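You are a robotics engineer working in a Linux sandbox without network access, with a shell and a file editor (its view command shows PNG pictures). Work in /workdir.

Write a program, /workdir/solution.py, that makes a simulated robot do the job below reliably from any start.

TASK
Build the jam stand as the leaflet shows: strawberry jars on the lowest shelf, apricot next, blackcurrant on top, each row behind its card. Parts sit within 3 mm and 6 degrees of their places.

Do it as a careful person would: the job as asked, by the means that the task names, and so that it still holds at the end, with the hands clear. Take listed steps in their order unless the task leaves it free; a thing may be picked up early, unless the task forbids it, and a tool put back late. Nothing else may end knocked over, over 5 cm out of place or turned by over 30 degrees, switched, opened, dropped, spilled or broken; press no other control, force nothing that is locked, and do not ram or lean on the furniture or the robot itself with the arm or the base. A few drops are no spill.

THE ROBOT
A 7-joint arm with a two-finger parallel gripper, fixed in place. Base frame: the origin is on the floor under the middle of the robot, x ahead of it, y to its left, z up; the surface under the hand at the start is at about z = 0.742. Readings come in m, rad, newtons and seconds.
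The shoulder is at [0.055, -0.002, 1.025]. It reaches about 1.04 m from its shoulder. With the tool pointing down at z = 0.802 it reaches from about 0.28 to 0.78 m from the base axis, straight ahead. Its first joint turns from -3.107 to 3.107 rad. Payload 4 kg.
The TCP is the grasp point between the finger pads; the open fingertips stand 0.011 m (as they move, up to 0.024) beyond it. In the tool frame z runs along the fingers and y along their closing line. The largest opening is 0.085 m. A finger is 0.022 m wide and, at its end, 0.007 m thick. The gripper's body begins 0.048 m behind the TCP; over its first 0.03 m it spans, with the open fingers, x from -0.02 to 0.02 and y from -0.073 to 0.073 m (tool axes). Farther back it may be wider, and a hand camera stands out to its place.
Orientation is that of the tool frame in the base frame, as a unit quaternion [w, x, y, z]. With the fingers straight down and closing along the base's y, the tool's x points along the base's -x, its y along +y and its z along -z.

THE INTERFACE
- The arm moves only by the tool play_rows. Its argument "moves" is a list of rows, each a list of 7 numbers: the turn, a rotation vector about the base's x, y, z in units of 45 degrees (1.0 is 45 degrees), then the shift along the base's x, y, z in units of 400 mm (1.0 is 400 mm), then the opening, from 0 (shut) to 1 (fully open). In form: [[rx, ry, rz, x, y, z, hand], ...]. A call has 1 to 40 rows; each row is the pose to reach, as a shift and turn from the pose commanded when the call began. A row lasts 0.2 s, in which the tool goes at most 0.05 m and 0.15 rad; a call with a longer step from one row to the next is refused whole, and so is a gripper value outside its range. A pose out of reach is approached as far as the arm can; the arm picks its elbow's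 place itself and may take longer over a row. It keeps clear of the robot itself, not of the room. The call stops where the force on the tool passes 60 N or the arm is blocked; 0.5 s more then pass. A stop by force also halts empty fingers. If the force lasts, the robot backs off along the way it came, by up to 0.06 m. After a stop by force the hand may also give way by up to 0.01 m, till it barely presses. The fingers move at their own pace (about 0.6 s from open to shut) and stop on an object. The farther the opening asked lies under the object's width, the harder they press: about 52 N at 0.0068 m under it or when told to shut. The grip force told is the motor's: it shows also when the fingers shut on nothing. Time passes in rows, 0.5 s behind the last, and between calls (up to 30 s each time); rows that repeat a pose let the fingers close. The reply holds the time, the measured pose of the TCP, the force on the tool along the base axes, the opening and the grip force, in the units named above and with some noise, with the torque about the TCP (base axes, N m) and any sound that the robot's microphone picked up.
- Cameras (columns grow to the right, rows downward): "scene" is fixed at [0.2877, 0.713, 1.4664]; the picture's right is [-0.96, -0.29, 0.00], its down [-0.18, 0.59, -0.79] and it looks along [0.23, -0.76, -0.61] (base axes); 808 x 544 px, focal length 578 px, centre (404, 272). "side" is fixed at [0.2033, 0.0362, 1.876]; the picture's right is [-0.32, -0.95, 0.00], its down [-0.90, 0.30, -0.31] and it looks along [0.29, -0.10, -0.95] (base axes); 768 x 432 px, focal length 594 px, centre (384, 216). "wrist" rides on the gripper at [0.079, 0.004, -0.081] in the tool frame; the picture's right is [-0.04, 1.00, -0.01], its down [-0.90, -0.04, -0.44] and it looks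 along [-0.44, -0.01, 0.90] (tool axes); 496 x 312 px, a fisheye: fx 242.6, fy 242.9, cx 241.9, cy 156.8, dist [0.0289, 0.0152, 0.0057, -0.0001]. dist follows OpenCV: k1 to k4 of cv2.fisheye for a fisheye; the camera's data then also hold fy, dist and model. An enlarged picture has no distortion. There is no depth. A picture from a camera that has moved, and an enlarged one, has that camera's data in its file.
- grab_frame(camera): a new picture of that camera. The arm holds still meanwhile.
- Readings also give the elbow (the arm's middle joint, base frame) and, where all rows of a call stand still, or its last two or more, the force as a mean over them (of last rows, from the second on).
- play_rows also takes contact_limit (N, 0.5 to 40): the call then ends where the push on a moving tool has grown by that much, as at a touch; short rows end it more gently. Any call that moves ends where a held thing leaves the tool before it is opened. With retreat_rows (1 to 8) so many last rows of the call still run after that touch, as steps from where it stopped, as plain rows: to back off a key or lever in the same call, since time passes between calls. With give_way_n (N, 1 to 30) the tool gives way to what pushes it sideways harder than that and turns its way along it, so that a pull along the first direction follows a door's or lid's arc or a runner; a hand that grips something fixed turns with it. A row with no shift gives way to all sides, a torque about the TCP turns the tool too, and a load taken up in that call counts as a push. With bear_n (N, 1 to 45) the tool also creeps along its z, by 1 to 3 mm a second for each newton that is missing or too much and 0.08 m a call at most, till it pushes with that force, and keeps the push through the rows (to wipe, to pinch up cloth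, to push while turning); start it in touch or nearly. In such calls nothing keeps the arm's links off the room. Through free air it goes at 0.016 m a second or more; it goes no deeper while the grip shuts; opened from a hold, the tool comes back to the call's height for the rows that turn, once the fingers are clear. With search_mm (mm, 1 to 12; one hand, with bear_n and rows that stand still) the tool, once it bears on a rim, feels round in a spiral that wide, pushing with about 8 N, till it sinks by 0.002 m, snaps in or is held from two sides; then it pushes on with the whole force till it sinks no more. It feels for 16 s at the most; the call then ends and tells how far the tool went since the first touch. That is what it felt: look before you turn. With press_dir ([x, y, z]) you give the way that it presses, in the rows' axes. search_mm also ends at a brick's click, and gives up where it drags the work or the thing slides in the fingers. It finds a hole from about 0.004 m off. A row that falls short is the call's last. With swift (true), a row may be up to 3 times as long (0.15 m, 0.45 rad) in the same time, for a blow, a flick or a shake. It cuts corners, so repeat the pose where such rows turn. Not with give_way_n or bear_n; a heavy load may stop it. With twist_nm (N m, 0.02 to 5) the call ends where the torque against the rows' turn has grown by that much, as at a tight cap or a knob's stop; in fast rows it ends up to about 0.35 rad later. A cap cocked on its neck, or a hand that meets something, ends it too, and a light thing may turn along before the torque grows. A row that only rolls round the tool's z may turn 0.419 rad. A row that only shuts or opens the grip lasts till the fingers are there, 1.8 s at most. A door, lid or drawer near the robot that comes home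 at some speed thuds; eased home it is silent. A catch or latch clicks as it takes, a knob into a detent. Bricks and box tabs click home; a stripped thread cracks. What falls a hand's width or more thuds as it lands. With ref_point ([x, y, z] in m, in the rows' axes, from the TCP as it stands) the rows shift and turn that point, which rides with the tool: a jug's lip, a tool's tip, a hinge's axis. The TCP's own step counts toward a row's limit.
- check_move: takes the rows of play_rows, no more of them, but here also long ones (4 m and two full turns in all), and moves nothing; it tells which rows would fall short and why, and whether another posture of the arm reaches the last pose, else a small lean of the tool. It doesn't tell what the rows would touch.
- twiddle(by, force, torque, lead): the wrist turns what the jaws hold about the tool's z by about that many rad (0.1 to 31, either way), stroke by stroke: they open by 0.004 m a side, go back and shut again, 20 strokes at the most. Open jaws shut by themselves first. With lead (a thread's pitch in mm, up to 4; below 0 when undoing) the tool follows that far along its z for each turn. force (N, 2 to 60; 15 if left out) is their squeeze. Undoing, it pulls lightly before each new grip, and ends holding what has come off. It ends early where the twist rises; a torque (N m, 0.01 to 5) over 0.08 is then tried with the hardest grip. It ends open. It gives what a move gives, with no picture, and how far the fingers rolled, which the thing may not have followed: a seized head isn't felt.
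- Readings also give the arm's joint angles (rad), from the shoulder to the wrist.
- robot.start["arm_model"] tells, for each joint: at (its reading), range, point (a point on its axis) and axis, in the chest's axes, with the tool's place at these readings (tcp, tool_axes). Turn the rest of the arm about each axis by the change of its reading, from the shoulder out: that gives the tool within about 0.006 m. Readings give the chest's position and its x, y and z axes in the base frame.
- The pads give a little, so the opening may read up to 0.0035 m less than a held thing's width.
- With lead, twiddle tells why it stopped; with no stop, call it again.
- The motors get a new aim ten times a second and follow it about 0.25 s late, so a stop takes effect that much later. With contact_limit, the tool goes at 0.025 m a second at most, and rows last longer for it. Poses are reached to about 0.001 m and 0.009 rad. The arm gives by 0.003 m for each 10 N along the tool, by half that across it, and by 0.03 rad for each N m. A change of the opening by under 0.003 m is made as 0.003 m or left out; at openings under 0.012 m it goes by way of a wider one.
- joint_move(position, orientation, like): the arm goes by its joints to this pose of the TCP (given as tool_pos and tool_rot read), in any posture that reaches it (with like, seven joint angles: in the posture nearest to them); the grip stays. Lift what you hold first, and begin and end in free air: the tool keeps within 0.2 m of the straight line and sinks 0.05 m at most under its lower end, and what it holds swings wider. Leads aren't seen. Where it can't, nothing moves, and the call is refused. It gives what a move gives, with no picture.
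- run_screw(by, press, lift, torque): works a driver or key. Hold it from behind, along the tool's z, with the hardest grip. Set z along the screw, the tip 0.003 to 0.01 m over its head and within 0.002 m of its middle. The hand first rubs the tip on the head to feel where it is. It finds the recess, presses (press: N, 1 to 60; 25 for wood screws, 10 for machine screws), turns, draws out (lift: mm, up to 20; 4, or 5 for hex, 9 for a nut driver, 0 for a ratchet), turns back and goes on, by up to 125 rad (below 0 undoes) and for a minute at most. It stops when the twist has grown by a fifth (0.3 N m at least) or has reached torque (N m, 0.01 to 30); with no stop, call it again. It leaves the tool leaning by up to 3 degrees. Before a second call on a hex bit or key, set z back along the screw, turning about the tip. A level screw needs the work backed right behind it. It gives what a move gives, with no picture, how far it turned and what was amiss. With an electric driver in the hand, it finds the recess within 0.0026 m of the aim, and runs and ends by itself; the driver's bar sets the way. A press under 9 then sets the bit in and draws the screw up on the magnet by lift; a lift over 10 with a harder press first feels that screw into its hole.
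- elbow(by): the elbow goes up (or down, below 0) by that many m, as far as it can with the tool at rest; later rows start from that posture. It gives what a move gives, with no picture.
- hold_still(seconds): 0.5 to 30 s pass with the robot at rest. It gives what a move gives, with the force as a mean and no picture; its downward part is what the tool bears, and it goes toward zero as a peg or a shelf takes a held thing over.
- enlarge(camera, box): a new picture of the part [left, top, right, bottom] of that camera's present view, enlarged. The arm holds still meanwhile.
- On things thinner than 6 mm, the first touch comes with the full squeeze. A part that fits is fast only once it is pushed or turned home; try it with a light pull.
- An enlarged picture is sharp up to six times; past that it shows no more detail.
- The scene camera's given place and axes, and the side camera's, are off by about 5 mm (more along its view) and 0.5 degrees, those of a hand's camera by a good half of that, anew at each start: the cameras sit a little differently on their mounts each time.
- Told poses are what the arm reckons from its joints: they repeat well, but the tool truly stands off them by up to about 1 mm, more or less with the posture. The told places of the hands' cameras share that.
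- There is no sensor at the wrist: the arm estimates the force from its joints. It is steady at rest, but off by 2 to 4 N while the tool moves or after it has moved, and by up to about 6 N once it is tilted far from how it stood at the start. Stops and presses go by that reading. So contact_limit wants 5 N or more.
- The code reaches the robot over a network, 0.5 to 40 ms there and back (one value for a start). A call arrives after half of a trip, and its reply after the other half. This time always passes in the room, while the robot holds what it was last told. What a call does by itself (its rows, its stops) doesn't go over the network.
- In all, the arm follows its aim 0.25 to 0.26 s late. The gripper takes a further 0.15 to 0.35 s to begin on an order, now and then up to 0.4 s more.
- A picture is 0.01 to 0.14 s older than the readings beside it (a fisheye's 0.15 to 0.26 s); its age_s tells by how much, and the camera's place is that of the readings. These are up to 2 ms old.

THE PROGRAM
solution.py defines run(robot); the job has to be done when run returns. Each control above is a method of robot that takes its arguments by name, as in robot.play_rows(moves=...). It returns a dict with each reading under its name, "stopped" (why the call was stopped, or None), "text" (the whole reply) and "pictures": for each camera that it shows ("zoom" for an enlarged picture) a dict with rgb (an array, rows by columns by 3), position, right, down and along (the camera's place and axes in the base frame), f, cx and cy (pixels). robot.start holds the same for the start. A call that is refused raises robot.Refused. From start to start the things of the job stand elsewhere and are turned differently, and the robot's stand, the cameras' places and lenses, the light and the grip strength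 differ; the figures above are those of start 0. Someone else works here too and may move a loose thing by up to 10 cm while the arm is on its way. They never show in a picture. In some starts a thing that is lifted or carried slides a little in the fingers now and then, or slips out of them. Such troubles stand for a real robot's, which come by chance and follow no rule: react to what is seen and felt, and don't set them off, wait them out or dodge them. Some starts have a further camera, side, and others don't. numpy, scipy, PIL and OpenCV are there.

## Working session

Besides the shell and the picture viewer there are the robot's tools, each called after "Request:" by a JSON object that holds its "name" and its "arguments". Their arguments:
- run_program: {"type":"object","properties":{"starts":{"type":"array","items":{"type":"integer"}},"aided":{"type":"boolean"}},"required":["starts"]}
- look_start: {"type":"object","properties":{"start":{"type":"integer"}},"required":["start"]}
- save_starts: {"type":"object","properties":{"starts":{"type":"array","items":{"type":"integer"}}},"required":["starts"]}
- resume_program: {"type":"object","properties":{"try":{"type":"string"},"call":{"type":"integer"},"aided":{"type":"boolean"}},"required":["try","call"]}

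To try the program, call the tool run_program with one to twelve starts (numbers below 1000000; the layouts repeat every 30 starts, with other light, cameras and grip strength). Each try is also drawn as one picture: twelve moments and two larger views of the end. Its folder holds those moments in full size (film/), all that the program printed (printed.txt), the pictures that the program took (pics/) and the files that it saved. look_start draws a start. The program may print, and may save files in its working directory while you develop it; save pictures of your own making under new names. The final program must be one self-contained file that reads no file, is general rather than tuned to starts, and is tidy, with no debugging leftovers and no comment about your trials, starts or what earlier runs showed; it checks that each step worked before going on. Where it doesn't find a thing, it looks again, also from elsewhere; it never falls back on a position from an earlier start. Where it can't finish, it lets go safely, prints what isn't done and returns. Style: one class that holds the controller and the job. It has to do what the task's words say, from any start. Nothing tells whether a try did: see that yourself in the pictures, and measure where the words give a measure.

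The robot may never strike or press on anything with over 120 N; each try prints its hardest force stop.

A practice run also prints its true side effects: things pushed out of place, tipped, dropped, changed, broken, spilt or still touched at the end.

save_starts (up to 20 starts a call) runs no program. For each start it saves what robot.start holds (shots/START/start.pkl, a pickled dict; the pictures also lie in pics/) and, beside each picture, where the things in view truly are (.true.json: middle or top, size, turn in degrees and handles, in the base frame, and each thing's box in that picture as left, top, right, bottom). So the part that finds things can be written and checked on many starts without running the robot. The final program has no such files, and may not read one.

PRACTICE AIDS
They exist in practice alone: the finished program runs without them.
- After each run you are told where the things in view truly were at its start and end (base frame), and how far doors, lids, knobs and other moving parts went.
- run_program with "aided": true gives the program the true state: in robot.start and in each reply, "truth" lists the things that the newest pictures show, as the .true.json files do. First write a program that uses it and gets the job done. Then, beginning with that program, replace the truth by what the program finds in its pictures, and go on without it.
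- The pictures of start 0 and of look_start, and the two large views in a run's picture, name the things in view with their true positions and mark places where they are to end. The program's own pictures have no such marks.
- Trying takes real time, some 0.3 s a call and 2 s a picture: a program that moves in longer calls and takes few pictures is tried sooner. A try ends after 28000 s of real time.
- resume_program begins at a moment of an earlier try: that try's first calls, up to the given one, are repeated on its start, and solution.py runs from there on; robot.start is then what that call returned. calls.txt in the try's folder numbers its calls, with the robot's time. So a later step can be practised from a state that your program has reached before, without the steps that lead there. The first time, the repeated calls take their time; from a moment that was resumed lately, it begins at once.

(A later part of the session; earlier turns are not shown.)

```bash
cd /workdir; ls; ls dev runs; cat dev/p1_geometry.py
```

```text
dev
pics
runs
shots
solution.py
start0
dev:
a.png
b.png
build.py
c.png
explore_base.py
g2.py
geofit.py
hooks.py
ims.pkl
job_survey.py
mont.py
p1_geometry.py
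p2_vision.py
p3_motion.py
p4_see.py
p5_job.py
sol.py
t1.py
t2.py
t3.py
t4.py
t5.py
t6.py
t7.py
vis0.py

runs:
003_start0
004_start0
005_start0
006_start0
007_start0
008_start11
008_start12
008_start14
008_start17
008_start2
008_start20
008_start21
008_start23
008_start25
008_start27
008_start3
008_start8
"""Builds the jam stand: sides, shelves, jars, cards, posts and sign, in the leaflet's order.

Every part is a small model of boxes and cylinders. The models are matched to the edges in the
hand camera's pictures, which gives the parts' places, the kit's size, the table's height and
the camera's true mount. The same models keep the hand clear of everything. Each part is
measured again in the hand, set in by feel, and looked at once more when the hand has let go.

Poses are 4 x 4 matrices in metres. Shapes are drawn in millimetres for a base 250 mm wide.
"""
import functools
import itertools
from types import SimpleNamespace

import cv2
import numpy as np
from scipy import fft, ndimage
from scipy.spatial.transform import Rotation

MM = 0.001
X, Y, Z = np.eye(3)


# ---------------------------------------------------------------------------------- poses

def shift(x=0.0, y=0.0, z=0.0):
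    pose = np.eye(4)
    pose[:3, 3] = x, y, z
    return pose


def turn(rotvec):
    pose = np.eye(4)
    pose[:3, :3] = cv2.Rodrigues(np.asarray(rotvec, float))[0]
    return pose


def motion(step):
    """The pose for three shifts followed by a rotation vector."""
    return shift(*step[:3]) @ turn(step[3:])


def inverse(pose):
    result = np.eye(4)
    result[:3, :3] = pose[:3, :3].T
    result[:3, 3] = -pose[:3, 3] @ pose[:3, :3]
    return result


def difference(start, end):
    """Shift and rotation vector from one pose to another, in their common axes."""
    spin = Rotation.from_matrix(end[:3, :3] @ start[:3, :3].T).as_rotvec()
    return np.r_[end[:3, 3] - start[:3, 3], spin]


def nudged(pose, step):
    """The pose shifted, and turned about its own origin, in the outer axes."""
    result = turn(step[3:]) @ pose
    result[:3, 3] = pose[:3, 3] + step[:3]
    return result


def apply(pose, points):
    return points @ pose[:3, :3].T + pose[:3, 3]


def unit(vectors):
    return vectors / (np.linalg.norm(vectors, axis=-1, keepdims=True) + 1e-12)


def wrap(angle):
    return (angle + np.pi) % (2 * np.pi) - np.pi


def heading(vector):
    return np.arctan2(vector[1], vector[0])


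def swing(start, end):
    """The least rotation vector that takes one direction to another."""
    axis = np.cross(start, end)
    return unit(axis) * np.arctan2(np.linalg.norm(axis), start @ end)


DOWN = turn(np.pi * Y)
HALF_TURN = turn(np.pi * Z)


# --------------------------------------------------------------------------------- shapes
# A shape has one row per block: round?, +1 solid or -1 hollow, middle, half sizes.

def box(x0, x1, y0, y1, z0, z1, fill=1):
    low, high = np.array([x0, y0, z0]) * MM, np.array([x1, y1, z1]) * MM
    return np.r_[0, fill, (low + high) / 2, abs(high - low) / 2]


def rod(x, y, radius, z0, z1, fill=1):
    return np.r_[1, box(x - radius, x + radius, y - radius, y + radius, z0, z1, fill)[1:]]


SHAPES = {
    "base": [box(-125, 125, -110, 110, 0, 18), box(-125, 125, 86, 110, 18, 32),
             *(box(x - 8.15, x + 8.15, -98.85, 82.85, 8, 18, -1) for x in (-103, 103)),
             *(rod(x, 98, 6.5, 8, 32, -1) for x in (-70, 70))],
    "side": [*(box(-7.35, 7.35, 60 * i - 90, 60 * i - 30, 0, 30 + 28 * i) for i in range(3)),
             *(rod(0, 60 * i - 60, 4, 30 + 28 * i, 41 + 28 * i) for i in range(3))],
    "shelf": [box(-118, 118, -29.1, 29.1, 0, 14), box(-28.7, 28.7, -25.1, -19.9, 3, 14, -1),
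              *(rod(x, 0, 4.7, 0, 14, -1) for x in (-103, 103)),
              *(rod(x, 5.5, 21, 4.5, 14, -1) for x in (-62, 0, 62))],
    "jar": [rod(0, 0, 20, 0, 29), rod(0, 0, 19.7, 29, 39.8)],
    "card": [box(-27.9, 27.9, -1.95, 1.95, 0, 28)],
    "post": [rod(0, 0, 6, 0, 170)],
    "sign": [box(-99.8, 99.8, -10.9, 10.9, 0, 42)],
    "rack": [box(-112.4, 112.4, -34, 34, 0, 22)],
}


def fingertip(opening):
    """How far the fingertips stand beyond the TCP; the fingers swing on 57.5 mm links."""
    return np.sqrt(0.0575 ** 2 - (opening / 2 - 0.0057) ** 2) - 0.0332
```

```bash
cd /workdir/dev; cat p3_motion.py p5_job.py hooks.py job_survey.py build.py mont.py vis0.py
```

```text
class JamStand:
    """The controller and the job."""

    FULL_OPENING = 0.085

    def __init__(self, robot):
        self.robot = robot
        self.read(robot.start)
        self.aim = self.tool.copy()
        self.grip = self.FULL_OPENING
        arm = robot.start["arm_model"]
        points = np.array([*arm["point"], arm["tcp"]]) + robot.start["chest position"]
        self.shoulder = np.r_[points[0, :2], points[1, 2]]
        self.links = np.linalg.norm(np.diff(points[1::2], axis=0), axis=1)
        self.table = 0.742

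    # ------------------------------------------------------------------------- the arm

    def read(self, reply):
        w, x, y, z = reply["tool_rot"]
        self.tool = motion(np.r_[reply["tool_pos"], Rotation.from_quat([x, y, z, w]).as_rotvec()])
        self.opening = reply["grip_width"]
        self.joints = np.array(reply["joint angles"])
        self.force = np.array(reply["contact_force"])
        self.stopped = reply["stopped"]

    def play(self, poses, **options):
        """Runs through the poses, one row each. True if nothing stopped the arm."""
        for first in range(0, len(poses), 40):
            batch = poses[first:first + 40]
            steps = [difference(self.aim, pose) for pose in batch]
            rows = [np.r_[s[3:] / (np.pi / 4), s[:3] / 0.4, self.grip / self.FULL_OPENING].tolist()
                    for s in steps]
            self.read(self.robot.play_rows(moves=rows, **options))
            error = difference(batch[-1], self.tool)
            near = np.linalg.norm(error[:3]) < 3 * MM and np.linalg.norm(error[3:]) < 0.02
            self.aim = batch[-1] if near and not self.stopped else self.tool.copy()
            if self.stopped:
                return False
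        return True

    def posture(self, pose):
        """The arm at this pose with its elbow up: bearing, stretch, wrist bend and roll."""
        upper, fore, hand = self.links
        wrist = pose[:3, 3] - hand * pose[:3, 2] - self.shoulder
        stretch = np.linalg.norm(wrist)
        across = unit(np.cross(Z, wrist))
        dip = np.arccos(np.clip((fore ** 2 + stretch ** 2 - upper ** 2) / (2 * fore * stretch), -1, 1))
        forearm = turn(across * dip)[:3, :3] @ unit(wrist)
        bend = swing(forearm, pose[:3, 2])
        roll = np.arctan2(-bend @ pose[:3, 0] * -1, -bend @ pose[:3, 1])
        return SimpleNamespace(bearing=heading(wrist), stretch=stretch,
                               bend=np.linalg.norm(bend), roll=roll)

    def polar(self, pose):
        """A pose as bearing, radius, height, two leans and roll about the robot's column."""
        offset = pose[:3, 3] - self.shoulder
        facing = turn(-heading(offset) * Z) @ pose
        lean = swing(-Z, facing[:3, 2])
        roll = heading((turn(-lean) @ facing)[:3, 0])
        joint = self.posture(pose).roll
        return np.r_[heading(offset), np.hypot(*offset[:2]), pose[2, 3], lean[:2],
                     joint + wrap(roll - joint)]

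    def from_polar(self, bearing, radius, height, lean_x=0.0, lean_y=0.0, roll=0.0):
        return (shift(*self.shoulder[:2], height) @ turn(bearing * Z) @ shift(radius)
                @ turn([lean_x, lean_y, 0]) @ turn((roll + np.pi) * Z) @ DOWN)

    def arc(self, stations):
        """Rows through polar stations, eased in and out."""
        dense = np.vstack([np.linspace(a, b, 12) for a, b in itertools.pairwise(stations)])
        poses = [self.from_polar(*station) for station in dense]
        steps = np.array([difference(a, b) for a, b in itertools.pairwise(poses)])
        cost = np.maximum(np.linalg.norm(steps[:, :3], axis=1) / 0.044,
                          np.linalg.norm(steps[:, 3:], axis=1) / 0.135)
        along = np.r_[0, np.cumsum(cost + 1e-9)]
        speed = np.r_[0.5, np.ones(int(along[-1])), 0.5, 0.15]
        marks = np.cumsum(speed) / speed.sum() * along[-1]
        return [self.from_polar(*(np.interp(mark, along, column) for column in dense.T))
                for mark in marks]


def run(robot):
    JamStand(robot).build()


# ======================= development recorder (not part of the final program)
import pickle, traceback, time as _time
class Rec:
    def __init__(s, robot):
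        s._r = robot; s.start = robot.start; s.Refused = robot.Refused; s.log = []; s.n = 0; s.t = 0; s._add('start', {}, robot.start)
    def _add(s, name, kw, r):
        q = dict(r); q['pictures'] = {c: {**p, 'rgb': cv2.imencode('.png', p['rgb'], [cv2.IMWRITE_PNG_COMPRESSION, 1])[1] if KEEP else None} for c, p in r['pictures'].items()}
        s.t = r.get('time', s.t); s.truth = r.get('truth')
        s.log.append((name, kw, q))
    def __getattr__(s, name):
        def call(**kw):
            s.n += 1
            r = getattr(s._r, name)(**kw); s._add(name, kw, r); return r
        return call
KEEP = False
_run = run
def run(robot):
    global REC
    REC = Rec(robot)
    try: _run(REC)
    except Exception: print(traceback.format_exc())
    pickle.dump(REC.log, open('log.pkl', 'wb'))

def run(robot):
    j=JamStand(robot)
    if abs(j.joints[2])>.5: j.read(robot.elbow(by=.4)); print(j.joints)
    c=robot.start['pictures']['scene']
    P=c['position']+c['along']*(j.table-c['position'][2])/c['along'][2]
    a0=heading(P-j.shoulder)
    here=j.polar(j.tool); sg=1 if here[0]<a0 else -1; ro=np.sign(here[5])
    st=[(a0+sg*d,.40,1.08,0,0,ro*2.6) for d in(-.8,-.27,.27,.8)]+[(a0+sg*d,.62,1.08,0,-.3,-sg*d*.5) for d in(.7,.23,-.23,-.7)]
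    for s in st:
        j.play(j.arc([j.polar(j.aim),s]))
        if j.stopped: print(j.stopped)
        robot.grab_frame(camera='wrist')
        robot.enlarge(camera='wrist',box=[92,0,404,312])
    robot.grab_frame(camera='scene')
import sys,os
os.chdir(os.path.dirname(os.path.abspath(__file__)))
s=''.join(open(f).read() for f in ['p1_geometry.py','p2_vision.py','p3_motion.py','p4_see.py','p5_job.py'])
open('sol.py','w').write(s)
if sys.argv[1:]!=['lib']:
    open('../solution.py','w').write(s+''.join(open(f).read() for f in sys.argv[1:]))
import sys,cv2,numpy as np
def mont(files,out,cols=2,scale=1.0,labels=None):
    ims=[cv2.imread(f) if isinstance(f,str) else f for f in files]
    ims=[cv2.resize(i,None,fx=scale,fy=scale,interpolation=cv2.INTER_AREA if scale<1 else cv2.INTER_CUBIC) for i in ims]
    h=max(i.shape[0] for i in ims);w=max(i.shape[1] for i in ims)
    rows=(len(ims)+cols-1)//cols
    M=np.zeros((rows*h,cols*w,3),np.uint8)
    for k,i in enumerate(ims):
        r,c=divmod(k,cols)
        M[r*h:r*h+i.shape[0],c*w:c*w+i.shape[1]]=i
        lab=labels[k] if labels else (files[k].replace('pics/','').replace('.png','')[-22:] if isinstance(files[k],str) else str(k))
        cv2.putText(M,str(lab),(c*w+3,r*h+13),cv2.FONT_HERSHEY_SIMPLEX,0.45,(0,255,0),1,cv2.LINE_AA)
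    cv2.imwrite(out,M)
if __name__=='__main__':
    mont(sys.argv[4:],sys.argv[1],int(sys.argv[2]),float(sys.argv[3]))
import numpy as np, cv2, pickle, json
from scipy.spatial.transform import Rotation as Rot
def Rz(a): return Rot.from_rotvec([0,0,a]).as_matrix()
def qR(q): return Rot.from_quat([q[1],q[2],q[3],q[0]]).as_matrix()
def mkview(p):
    v=dict(p); A=np.array([p['right'],p['down'],p['along']],float).T
    v['R']=Rot.from_matrix(A).as_matrix(); v['t']=np.array(p['position'],float); return v
def loadpic(path):
    p=json.load(open(path+'.json')); p['rgb']=cv2.imread(path+'.png')[:,:,::-1].copy(); return mkview(p)
def project(v,P,R=None,t=None):
    C=(P-(v['t'] if t is None else t))@(v['R'] if R is None else R)
    if v.get('model')=='fisheye':
        r=np.hypot(C[...,0],C[...,1])+1e-12; th=np.arctan2(r,C[...,2]); k=v['dist']; t2=th*th
        m=th*(1+t2*(k[0]+t2*(k[1]+t2*(k[2]+t2*k[3]))))/r
    else: m=1/np.maximum(C[...,2],1e-6)
    return np.stack([v['cx']+v['f']*C[...,0]*m,v['cy']+v.get('fy',v['f'])*C[...,1]*m],-1)
def ortho(v,o,ex,ey,xr,yr,ppm=3,s=1.0,grid=10):
    xs=np.arange(xr[0],xr[1],1/ppm);ys=np.arange(yr[1],yr[0],-1/ppm)
    X,Y=np.meshgrid(xs,ys)
    P=np.array(o)+(X[...,None]*ex+Y[...,None]*ey)*s/1000
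    uv=project(v,P).astype(np.float32)
    im=cv2.remap(v['rgb'][:,:,::-1].copy(),uv[...,0],uv[...,1],cv2.INTER_CUBIC)
    ov=im.copy()
    for x in range(int(np.ceil(xr[0]/grid))*grid,xr[1],grid):
        c=int((x-xr[0])*ppm);cv2.line(ov,(c,0),(c,im.shape[0]),(255,0,0) if x%50==0 else (255,255,255),1)
        if x%50==0: cv2.putText(im,str(x),(c,10),0,0.35,(0,0,255),1);cv2.putText(ov,str(x),(c,10),0,0.35,(0,0,255),1)
    for y in range(int(np.ceil(yr[0]/grid))*grid,yr[1],grid):
        c=int((yr[1]-y)*ppm);cv2.line(ov,(0,c),(im.shape[1],c),(255,0,0) if y%50==0 else (255,255,255),1)
        if y%50==0: cv2.putText(im,str(y),(0,c),0,0.35,(0,0,255),1);cv2.putText(ov,str(y),(0,c),0,0.35,(0,0,255),1)
    return cv2.addWeighted(im,.75,ov,.25,0)
```

```bash
cd /workdir/dev; cat geofit.py; ls ../runs/008_start2/pics | head -60
```

```text
from vis0 import *
from mont import mont
from scipy.ndimage import gaussian_filter1d
import scipy.sparse as sp, sys
import os; GAM=float(os.environ.get('GAM',1))
def box(x0,x1,y0,y1,z0,z1,sg=1): return [0,sg,(x0+x1)/2,(y0+y1)/2,(z0+z1)/2,(x1-x0)/2,(y1-y0)/2,(z1-z0)/2]
def cyl(x,y,r,z0,z1,sg=1): return [1,sg,x,y,(z0+z1)/2,r,r,(z1-z0)/2]
SH=dict(
 base=[box(-125,125,-110,110,0,18),box(-125,125,86,110,18,32)]+[box(x-8.1,x+8.1,-98.7,82.7,8,18,-1) for x in(-103,103)]+[cyl(x,98,6.5,8,32,-1) for x in(-70,70)],
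 side=[box(-7.5,7.5,-90+60*i,-30+60*i,0,30+28*i) for i in range(3)]+[cyl(0,-60+60*i,4,30+28*i,42.3+28*i) for i in range(3)],
 shelf=[box(-118,118,-29.25,29.25,0,14),box(-28.5,28.5,-25,-20,4,14,-1)]+[cyl(x,0,4.5,0,14,-1) for x in(-103,103)]+[cyl(x,5.5,21,5,14,-1) for x in(-62,0,62)],
 jar=[cyl(0,0,20,0,29),cyl(0,0,19.5,29,40)],
 card=[box(-28,28,-2,2,0,28)], post=[cyl(0,0,6,0,170)], header=[box(-100,100,-11,11,0,40)], rack=[box(-113,113,-34,34,0,22)])
SH={k:np.array(v,float) for k,v in SH.items()}
def inside(S,P):
    U=(P[:,None]-S[:,2:5])/S[:,5:8]
    r=np.where(S[:,0]>0,np.hypot(U[...,0],U[...,1]),np.abs(U[...,:2]).max(-1))
    return ((np.maximum(r,abs(U[...,2]))<1)*S[:,1]).sum(1)>0
def samples(S,step=2.0):
    out=[];I=np.eye(3)
    for k,p in enumerate(S):
        h=p[5:8]
        if p[0]:
            n=max(16,int(2*np.pi*h[0]/step))
            for a in (np.arange(n)+.5)*2*np.pi/n:
                e=np.array([np.cos(a),np.sin(a),0])
                for z in(-1,1): out.append([k,0,*(e+z*I[2]),*np.cross(I[2],e),*e,*I[2]])
            if p[1]>0:
                for t in np.linspace(-1,1,int(2*h[2]/step)+3)[1:-2]: out.append([k,1,*(t*I[2]),*I[2],*I[0],*I[1]])
        else:
            for a in range(3):
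                b,c=(a+1)%3,(a+2)%3
                for sb in(-1,1):
                    for sc in(-1,1):
                        for t in np.linspace(-1,1,int(2*h[a]/step)+2)[1:-1]: out.append([k,0,*(t*I[a]+sb*I[b]+sc*I[c]),*I[a],*I[b],*I[c]])
    o=np.array(out);k=o[:,0].astype(int);P=S[k,2:5]+S[k,5:8]*o[:,2:5]
    cnt=sum(inside(S,P+.6*(a*o[:,8:11]+b*o[:,11:14])).astype(int) for a in(-1,1) for b in(-1,1))
    o=o[(cnt%2==1)|(o[:,1]>0)]
    return o[:,0].astype(int),o[:,1],o[:,2:5],o[:,5:8]
def thick(S,P,C):
    D=C-P;L=np.linalg.norm(D,axis=1,keepdims=True)
    o=(P[:,None]-S[:,2:5])/S[:,5:8];d=(D/L)[:,None]/S[:,5:8]+1e-12
    a=(-1-o)/d;b=(1-o)/d;lo=np.minimum(a,b).max(-1);hi=np.maximum(a,b).min(-1)
    A=(d[...,:2]**2).sum(-1);B=(o*d)[...,:2].sum(-1);q=np.sqrt(np.maximum(B*B-A*((o[...,:2]**2).sum(-1)-1),0))
    rd=S[:,0]>0
    lo=np.where(rd,np.maximum(lo,(-B-q)/A),lo);hi=np.where(rd,np.minimum(hi,(-B+q)/A),hi)
    return (np.maximum(np.minimum(hi,L)-np.maximum(lo,0),0)*S[:,1]).sum(1)
GRIP=np.array([box(-14,14,40,60,-30,14),box(-14,14,-60,-40,-30,14),box(-22,22,25,80,-90,-18),box(-22,22,-80,-25,-90,-18),box(-22,22,-80,80,-90,-44)],float)
SM={k:samples(v) for k,v in SH.items()}
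def peaks(v,uv,n,rng):
    d=np.arange(-rng-3,rng+3.01,.5);t=np.stack([-n[:,1],n[:,0]],1)
    pr=0
    for w in(-1.5,-.5,.5,1.5):
        m=(uv[:,None]+w*t[:,None]+d[None,:,None]*n[:,None]).astype(np.float32)
        pr=pr+cv2.remap(v['f32'],m[...,0],m[...,1],cv2.INTER_CUBIC)/4
    g=np.linalg.norm(gaussian_filter1d(pr,1.2,axis=1,order=1)/(GAM*(np.maximum(pr.mean((1,2),keepdims=True),2)/255)**(1-1/GAM)),axis=2)*2
    c=g[:,1:-1];pk=(c>g[:,:-2])&(c>=g[:,2:])&(c>3.5)&(abs(d[1:-1])<=rng)
    sc=np.where(pk,np.sqrt(c)*np.exp(-.5*(d[1:-1]/(rng*.6))**2),0);j=sc.argmax(1);i=np.arange(len(j))
    a,b,c=g[i,j],g[i,j+1],g[i,j+2]
    return d[j+1]+.25*(a-c)/(a-2*b+c-1e-9),sc[i,j]>0,b
def run(V,O,s,z0,sched,free_from=4,viewsig=(0.0005,0.001)):
    he=np.zeros(6);pp=np.zeros(4);names=list(SH);dv=np.zeros((len(V),6))
    S0={k:v.copy() for k,v in SH.items()}
    for v in V: v['f32']=(255*(v['rgb']/255.)**GAM).astype(np.float32)
    off={};n=12+6*len(V)+6*len(O)
    for k in names: off[k]=n;n+=6*len(SH[k])
    for it,rng in enumerate(sched):
        H=np.zeros((n,n));g=np.zeros(n);st=[];ims=[]
        for vi,v in enumerate(V):
            e=he*('tool' in v)+dv[vi]
            Rc=v['R']@Rot.from_rotvec(e[3:]).as_matrix();tc=v['t']+v['R']@e[:3]
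            fi=2*(v.get('model')=='fisheye')
            im=cv2.resize(v['rgb'][:,:,::-1],None,fx=2,fy=2,interpolation=cv2.INTER_CUBIC)
            for oi,o in enumerate(O):
                S=SH[o['k']];k,sil,U,T=SM[o['k']];m=s/1000
                Pl=S[k,2:5]+S[k,5:8]*U;Cl=(tc-o['t'])@o['R']/m
                ii=np.where(sil>0)[0];w=(Cl-Pl[ii])*[1,1,0];dd=np.linalg.norm(w,axis=1,keepdims=True);w/=dd;ca=np.minimum(S[k[ii],5:6]/dd,1);sa=np.sqrt(1-ca**2);wp=np.cross([0,0,1],w)
                U2=U.copy();U2[ii]+=w*ca+wp*sa;U2=np.vstack([U2,U[ii]+w*ca-wp*sa]);k=np.r_[k,k[ii]];T=np.vstack([T,T[ii]]);sil=np.r_[sil,sil[ii]]
                Pl=S[k,2:5]+S[k,5:8]*U2;P=o['t']+Pl@o['R'].T*m
                uv=project(v,P,Rc,tc)+pp[fi:fi+2];h_,w_=v['rgb'].shape[:2]
                ok=(uv>6).all(1)&(uv<[w_-7,h_-7]).all(1)&((P-tc)@Rc[:,2]>.03)&(np.linalg.norm(P-tc,axis=1)/v['f']<.0013)
                if o['k']=='jar': ok&=~((k==0)&(sil==0))
                if o['k']=='side': ok&=~((k>=3)&(sil==0))
                if o['k']=='post': ok&=sil>0
                for o2 in O:
                    if not ok.any():break
                    ok[ok]=thick(SH[o2['k']],(P[ok]-o2['t'])@o2['R']/m,(tc-o2['t'])@o2['R']/m)<.6
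                if 'tool' in v and ok.any():
                    Rt,tt=v['tool'];ok[ok]=thick(GRIP,(P[ok]-tt)@Rt*1000,(tc-tt)@Rt*1000)<.1
                if ok.sum()<5: continue
                P,Pl,uv,k,U2,T=P[ok],Pl[ok],uv[ok],k[ok],U2[ok],T[ok]@o['R'].T
                Jp=np.stack([(project(v,P+1e-5*a,Rc,tc)+pp[fi:fi+2]-uv)/1e-5 for a in np.eye(3)],2)
                t=np.einsum('nij,nj->ni',Jp,T);tl=np.linalg.norm(t,axis=1);t/=tl[:,None];nn=np.stack([-t[:,1],t[:,0]],1)
                r,ok,stg=peaks(v,uv,nn,rng);a=np.einsum('ni,nij->nj',nn,Jp)
                ok&=tl>.3*np.linalg.norm(a,axis=1)
                w=ok/(1+(r/(rng*.2))**2)**2*np.minimum(stg/12,1)/1.0**2
                ac=a@Rc;Pc=(P-tc)@Rc;Jc=-np.c_[ac,np.cross(Pc,ac)]
                al=a@o['R']*m;Js=np.zeros((len(P),len(S),6));i=np.arange(len(P));Js[i,k,:3]=al;Js[i,k,3:]=al*U2
                J=np.c_[Jc*('tool' in v),nn*('tool' in v),(a*(P-o['t'])).sum(1)/s,Jc,a,np.cross(P-o['t'],a),Js.reshape(len(P),-1)]
                ix=np.r_[0:6,6+fi:8+fi,10,12+6*vi:18+6*vi,12+6*(len(V)+oi):18+6*(len(V)+oi),off[o['k']]:off[o['k']]+6*len(S)]
                H[np.ix_(ix,ix)]+=J.T@(J*w[:,None]);g[ix]+=J.T@(w*r);st.append(r[ok])
                for q,rr,oo in zip(uv,r,ok): cv2.circle(im,(int((q[0]*2+.5)*8),int((q[1]*2+.5)*8)),6,(0,255,0) if oo and abs(rr)<.7 else (0,0,255),-1,cv2.LINE_AA,3)
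            ims.append(im)
        def prior(ix,co,res,sig):
            co=np.array(co,float);H[np.ix_(ix,ix)]+=np.outer(co,co)/sig**2;g[ix]+=co*res/sig**2
        for j in range(6): prior([j],[1],-he[j],.004 if j<3 else .006)
        for j in range(4): prior([6+j],[1],-.5-pp[j],.001 if j<2 else 1)
        prior([10],[1],0,.01);prior([11],[1],0,.01)
        for vi,v in enumerate(V):
            for j in range(6): prior([12+6*vi+j],[1],-dv[vi,j],viewsig[j//3] if 'tool' in v else .01)
        for oi,o in enumerate(O):
            b=12+6*(len(V)+oi);tl=np.cross(o['R'][:,2],[0,0,1])
            for j in range(6): prior([b+j],[1],0,.005 if j<3 else .03)
            fr=o['k'] in('card','post') or o.get('free')
            for j in range(2): prior([b+3+j],[1],tl[j],.02 if fr else 1e-4)
            if not fr: prior([b+2,11],[1,-1],z0-o['t'][2],1e-5)
        for kk in names:
            S=SH[kk]
            for pi,p in enumerate(S):
                b=off[kk]+6*pi
                for j in range(6):
                    fix=it<free_from or (pi==0 and j<2 and kk!='side') or (kk=='side' and (j==0 or (pi==1 and j==1))) or (kk=='base' and pi==0 and j==3) or (kk=='jar' and j<2) or (kk in('post','card') and j in(2,5))
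                    prior([b+j],[1],S0[kk][pi,2+j]-p[2+j],1e-3 if fix else 3)
                if p[0]: prior([b+3,b+4],[1,-1],p[6]-p[5],1e-3)
                p0=S0[kk][pi]
                if abs(p0[4]-p0[7])<1e-6: prior([b+2,b+5],[1,-1],p[7]-p[4],1e-3)
                for qi in range(pi):
                    q0=S0[kk][qi];q=S[qi];c=off[kk]+6*qi
                    for ax in range(3):
                        for s1 in(-1,1):
                            for s2 in(-1,1):
                                if abs(p0[2+ax]+s1*p0[5+ax]-q0[2+ax]-s2*q0[5+ax])<1e-6:
                                    prior([b+ax,b+3+ax,c+ax,c+3+ax],[1,s1,-1,-s2],-(p[2+ax]+s1*p[5+ax]-q[2+ax]-s2*q[5+ax]),1e-3)
        dg=np.sqrt(np.diag(H));x=np.linalg.solve(H/dg/dg[:,None],g/dg)/dg
        he+=x[:6];pp+=x[6:10];s+=x[10];z0+=x[11];dv+=x[12:12+6*len(V)].reshape(-1,6)
        for oi,o in enumerate(O):
            b=12+6*(len(V)+oi);o['t']=o['t']+x[b:b+3];o['R']=Rot.from_rotvec(x[b+3:b+6]).as_matrix()@o['R']
        for kk in names: SH[kk][:,2:]+=x[off[kk]:off[kk]+6*len(SH[kk])].reshape(-1,6)
        st=np.concatenate(st);print(it,rng,len(st),'med %.3f'%np.median(abs(st)),'s %.4f z0 %.4f'%(s,z0),(he[:3]*1000).round(2),np.degrees(he[3:]).round(3),pp.round(2))
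    for kk in names:
        for p in SH[kk]: print(kk,'cyl' if p[0] else 'box',int(p[1]),'x %.2f+-%.2f y %.2f+-%.2f z %.2f..%.2f'%(p[2],p[5],p[3],p[6],p[4]-p[7],p[4]+p[7]))
    print('view dev rms',(dv[:,:3].std(0)*1000).round(2),np.degrees(dv[:,3:].std(0)).round(3))
    return ims,dv,he
def logviews(path,tags):
    V=[]
    for r in pickle.load(open(path,'rb')):
        if r['tag'] in tags:
            v=mkview(list(r['pictures'].values())[0]);v['tool']=(qR(r['prev']['tool_rot']),np.array(r['prev']['tool_pos']));v['tag']=r['tag'];v['q']=r['prev']['joint angles'];V.append(v)
    return V
KIND={'jam stand base':'base','stepped side':'side','sign post':'post','jar shelf':'shelf','flavour card':'card'}
if __name__=='__main__':
    V=logviews('../runs/004_start0/log.pkl',['base','basez','side','shelf','header','rackz'])+logviews('../runs/005_start0/log.pkl',['base','side','shelf','jar','rack'])
    O=[dict(k=KIND.get(t['name'],'jar'),t=np.array([*t['centre'][:2],t['foot_top_z'][0]]),R=Rz(np.radians(t['yaw']))) for t in json.load(open('../shots/0/pics/000_side.true.json'))['things']]
    R=Rz(np.radians(-91));O.append(dict(k='header',t=np.array([.635,.125,.742])+R@[-.0195,-.0003,0],R=Rz(np.radians(-88.8))))
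    R=Rz(np.radians(-108));O.append(dict(k='rack',t=np.array([.56,-.435,.742])+R@[.0098,.0005,0],R=R))
    T0=[o['t'].copy() for o in O]
    ims,dv,he=run(V,O,1.017,.742,[9,7,5,4,4,4,3,3,3,2,2,2,2,2])
    for o,t in list(zip(O,T0))[:3]: print(o['k'],o['t'].round(4),((o['t']-t)*1000).round(1),np.degrees(Rot.from_matrix(o['R']).as_euler('ZYX')).round(2), 'in rack',((o['t']-O[-1]['t'])@O[-1]['R']/1.017*1000).round(1) if o['k'] in('card','post') else '')
    for i,(v,d) in enumerate(zip(V,dv)):
      if np.linalg.norm(d[:3])>.0008: print(i,v['tag'],v.get('model','')[:1],(v['R']@d[:3]*1000).round(2),np.degrees(v['R']@d[3:]).round(3))
    pickle.dump(ims,open('ims.pkl','wb'))
000_scene.json
000_scene.png
000_side.json
000_side.png
000_wrist.json
000_wrist.png
002_wrist.json
002_wrist.png
003_zoom.json
003_zoom.png
005_wrist.json
005_wrist.png
006_zoom.json
006_zoom.png
009_wrist.json
009_wrist.png
010_zoom.json
010_zoom.png
012_wrist.json
012_wrist.png
013_zoom.json
013_zoom.png
016_wrist.json
016_wrist.png
017_zoom.json
017_zoom.png
019_wrist.json
019_wrist.png
020_zoom.json
020_zoom.png
022_wrist.json
022_wrist.png
023_zoom.json
023_zoom.png
026_wrist.json
026_wrist.png
027_zoom.json
027_zoom.png
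028_scene.json
028_scene.png
```

```bash
cd /workdir/dev; python3 mont.py a.png 4 0.8 ../runs/008_start2/pics/*zoom.png; python3 mont.py b.png 3 1.0 ../runs/008_start2/pics/*wrist.png; cat ../runs/008_start2/pics/003_zoom.json; cat ../runs/008_start2/pics/002_wrist.json
```

```text
{"position": [0.1373, -0.3247, 1.1596], "right": [0.6212, 0.7826, -0.0411], "down": [0.725, -0.5539, 0.4093], "along": [0.2975, -0.2841, -0.9114], "f": 280.2, "cx": 265.5, "cy": 234.1, "age_s": 0.178}{"position": [0.1373, -0.3247, 1.1596], "right": [0.6212, 0.7826, -0.0411], "down": [0.7249, -0.5539, 0.4093], "along": [0.2975, -0.2841, -0.9114], "f": 238.6, "cx": 256.4, "cy": 149.5, "fy": 238.9, "dist": [0.0417, 0.0081, 0.0055, 0.0007], "model": "fisheye", "age_s": 0.168}
```

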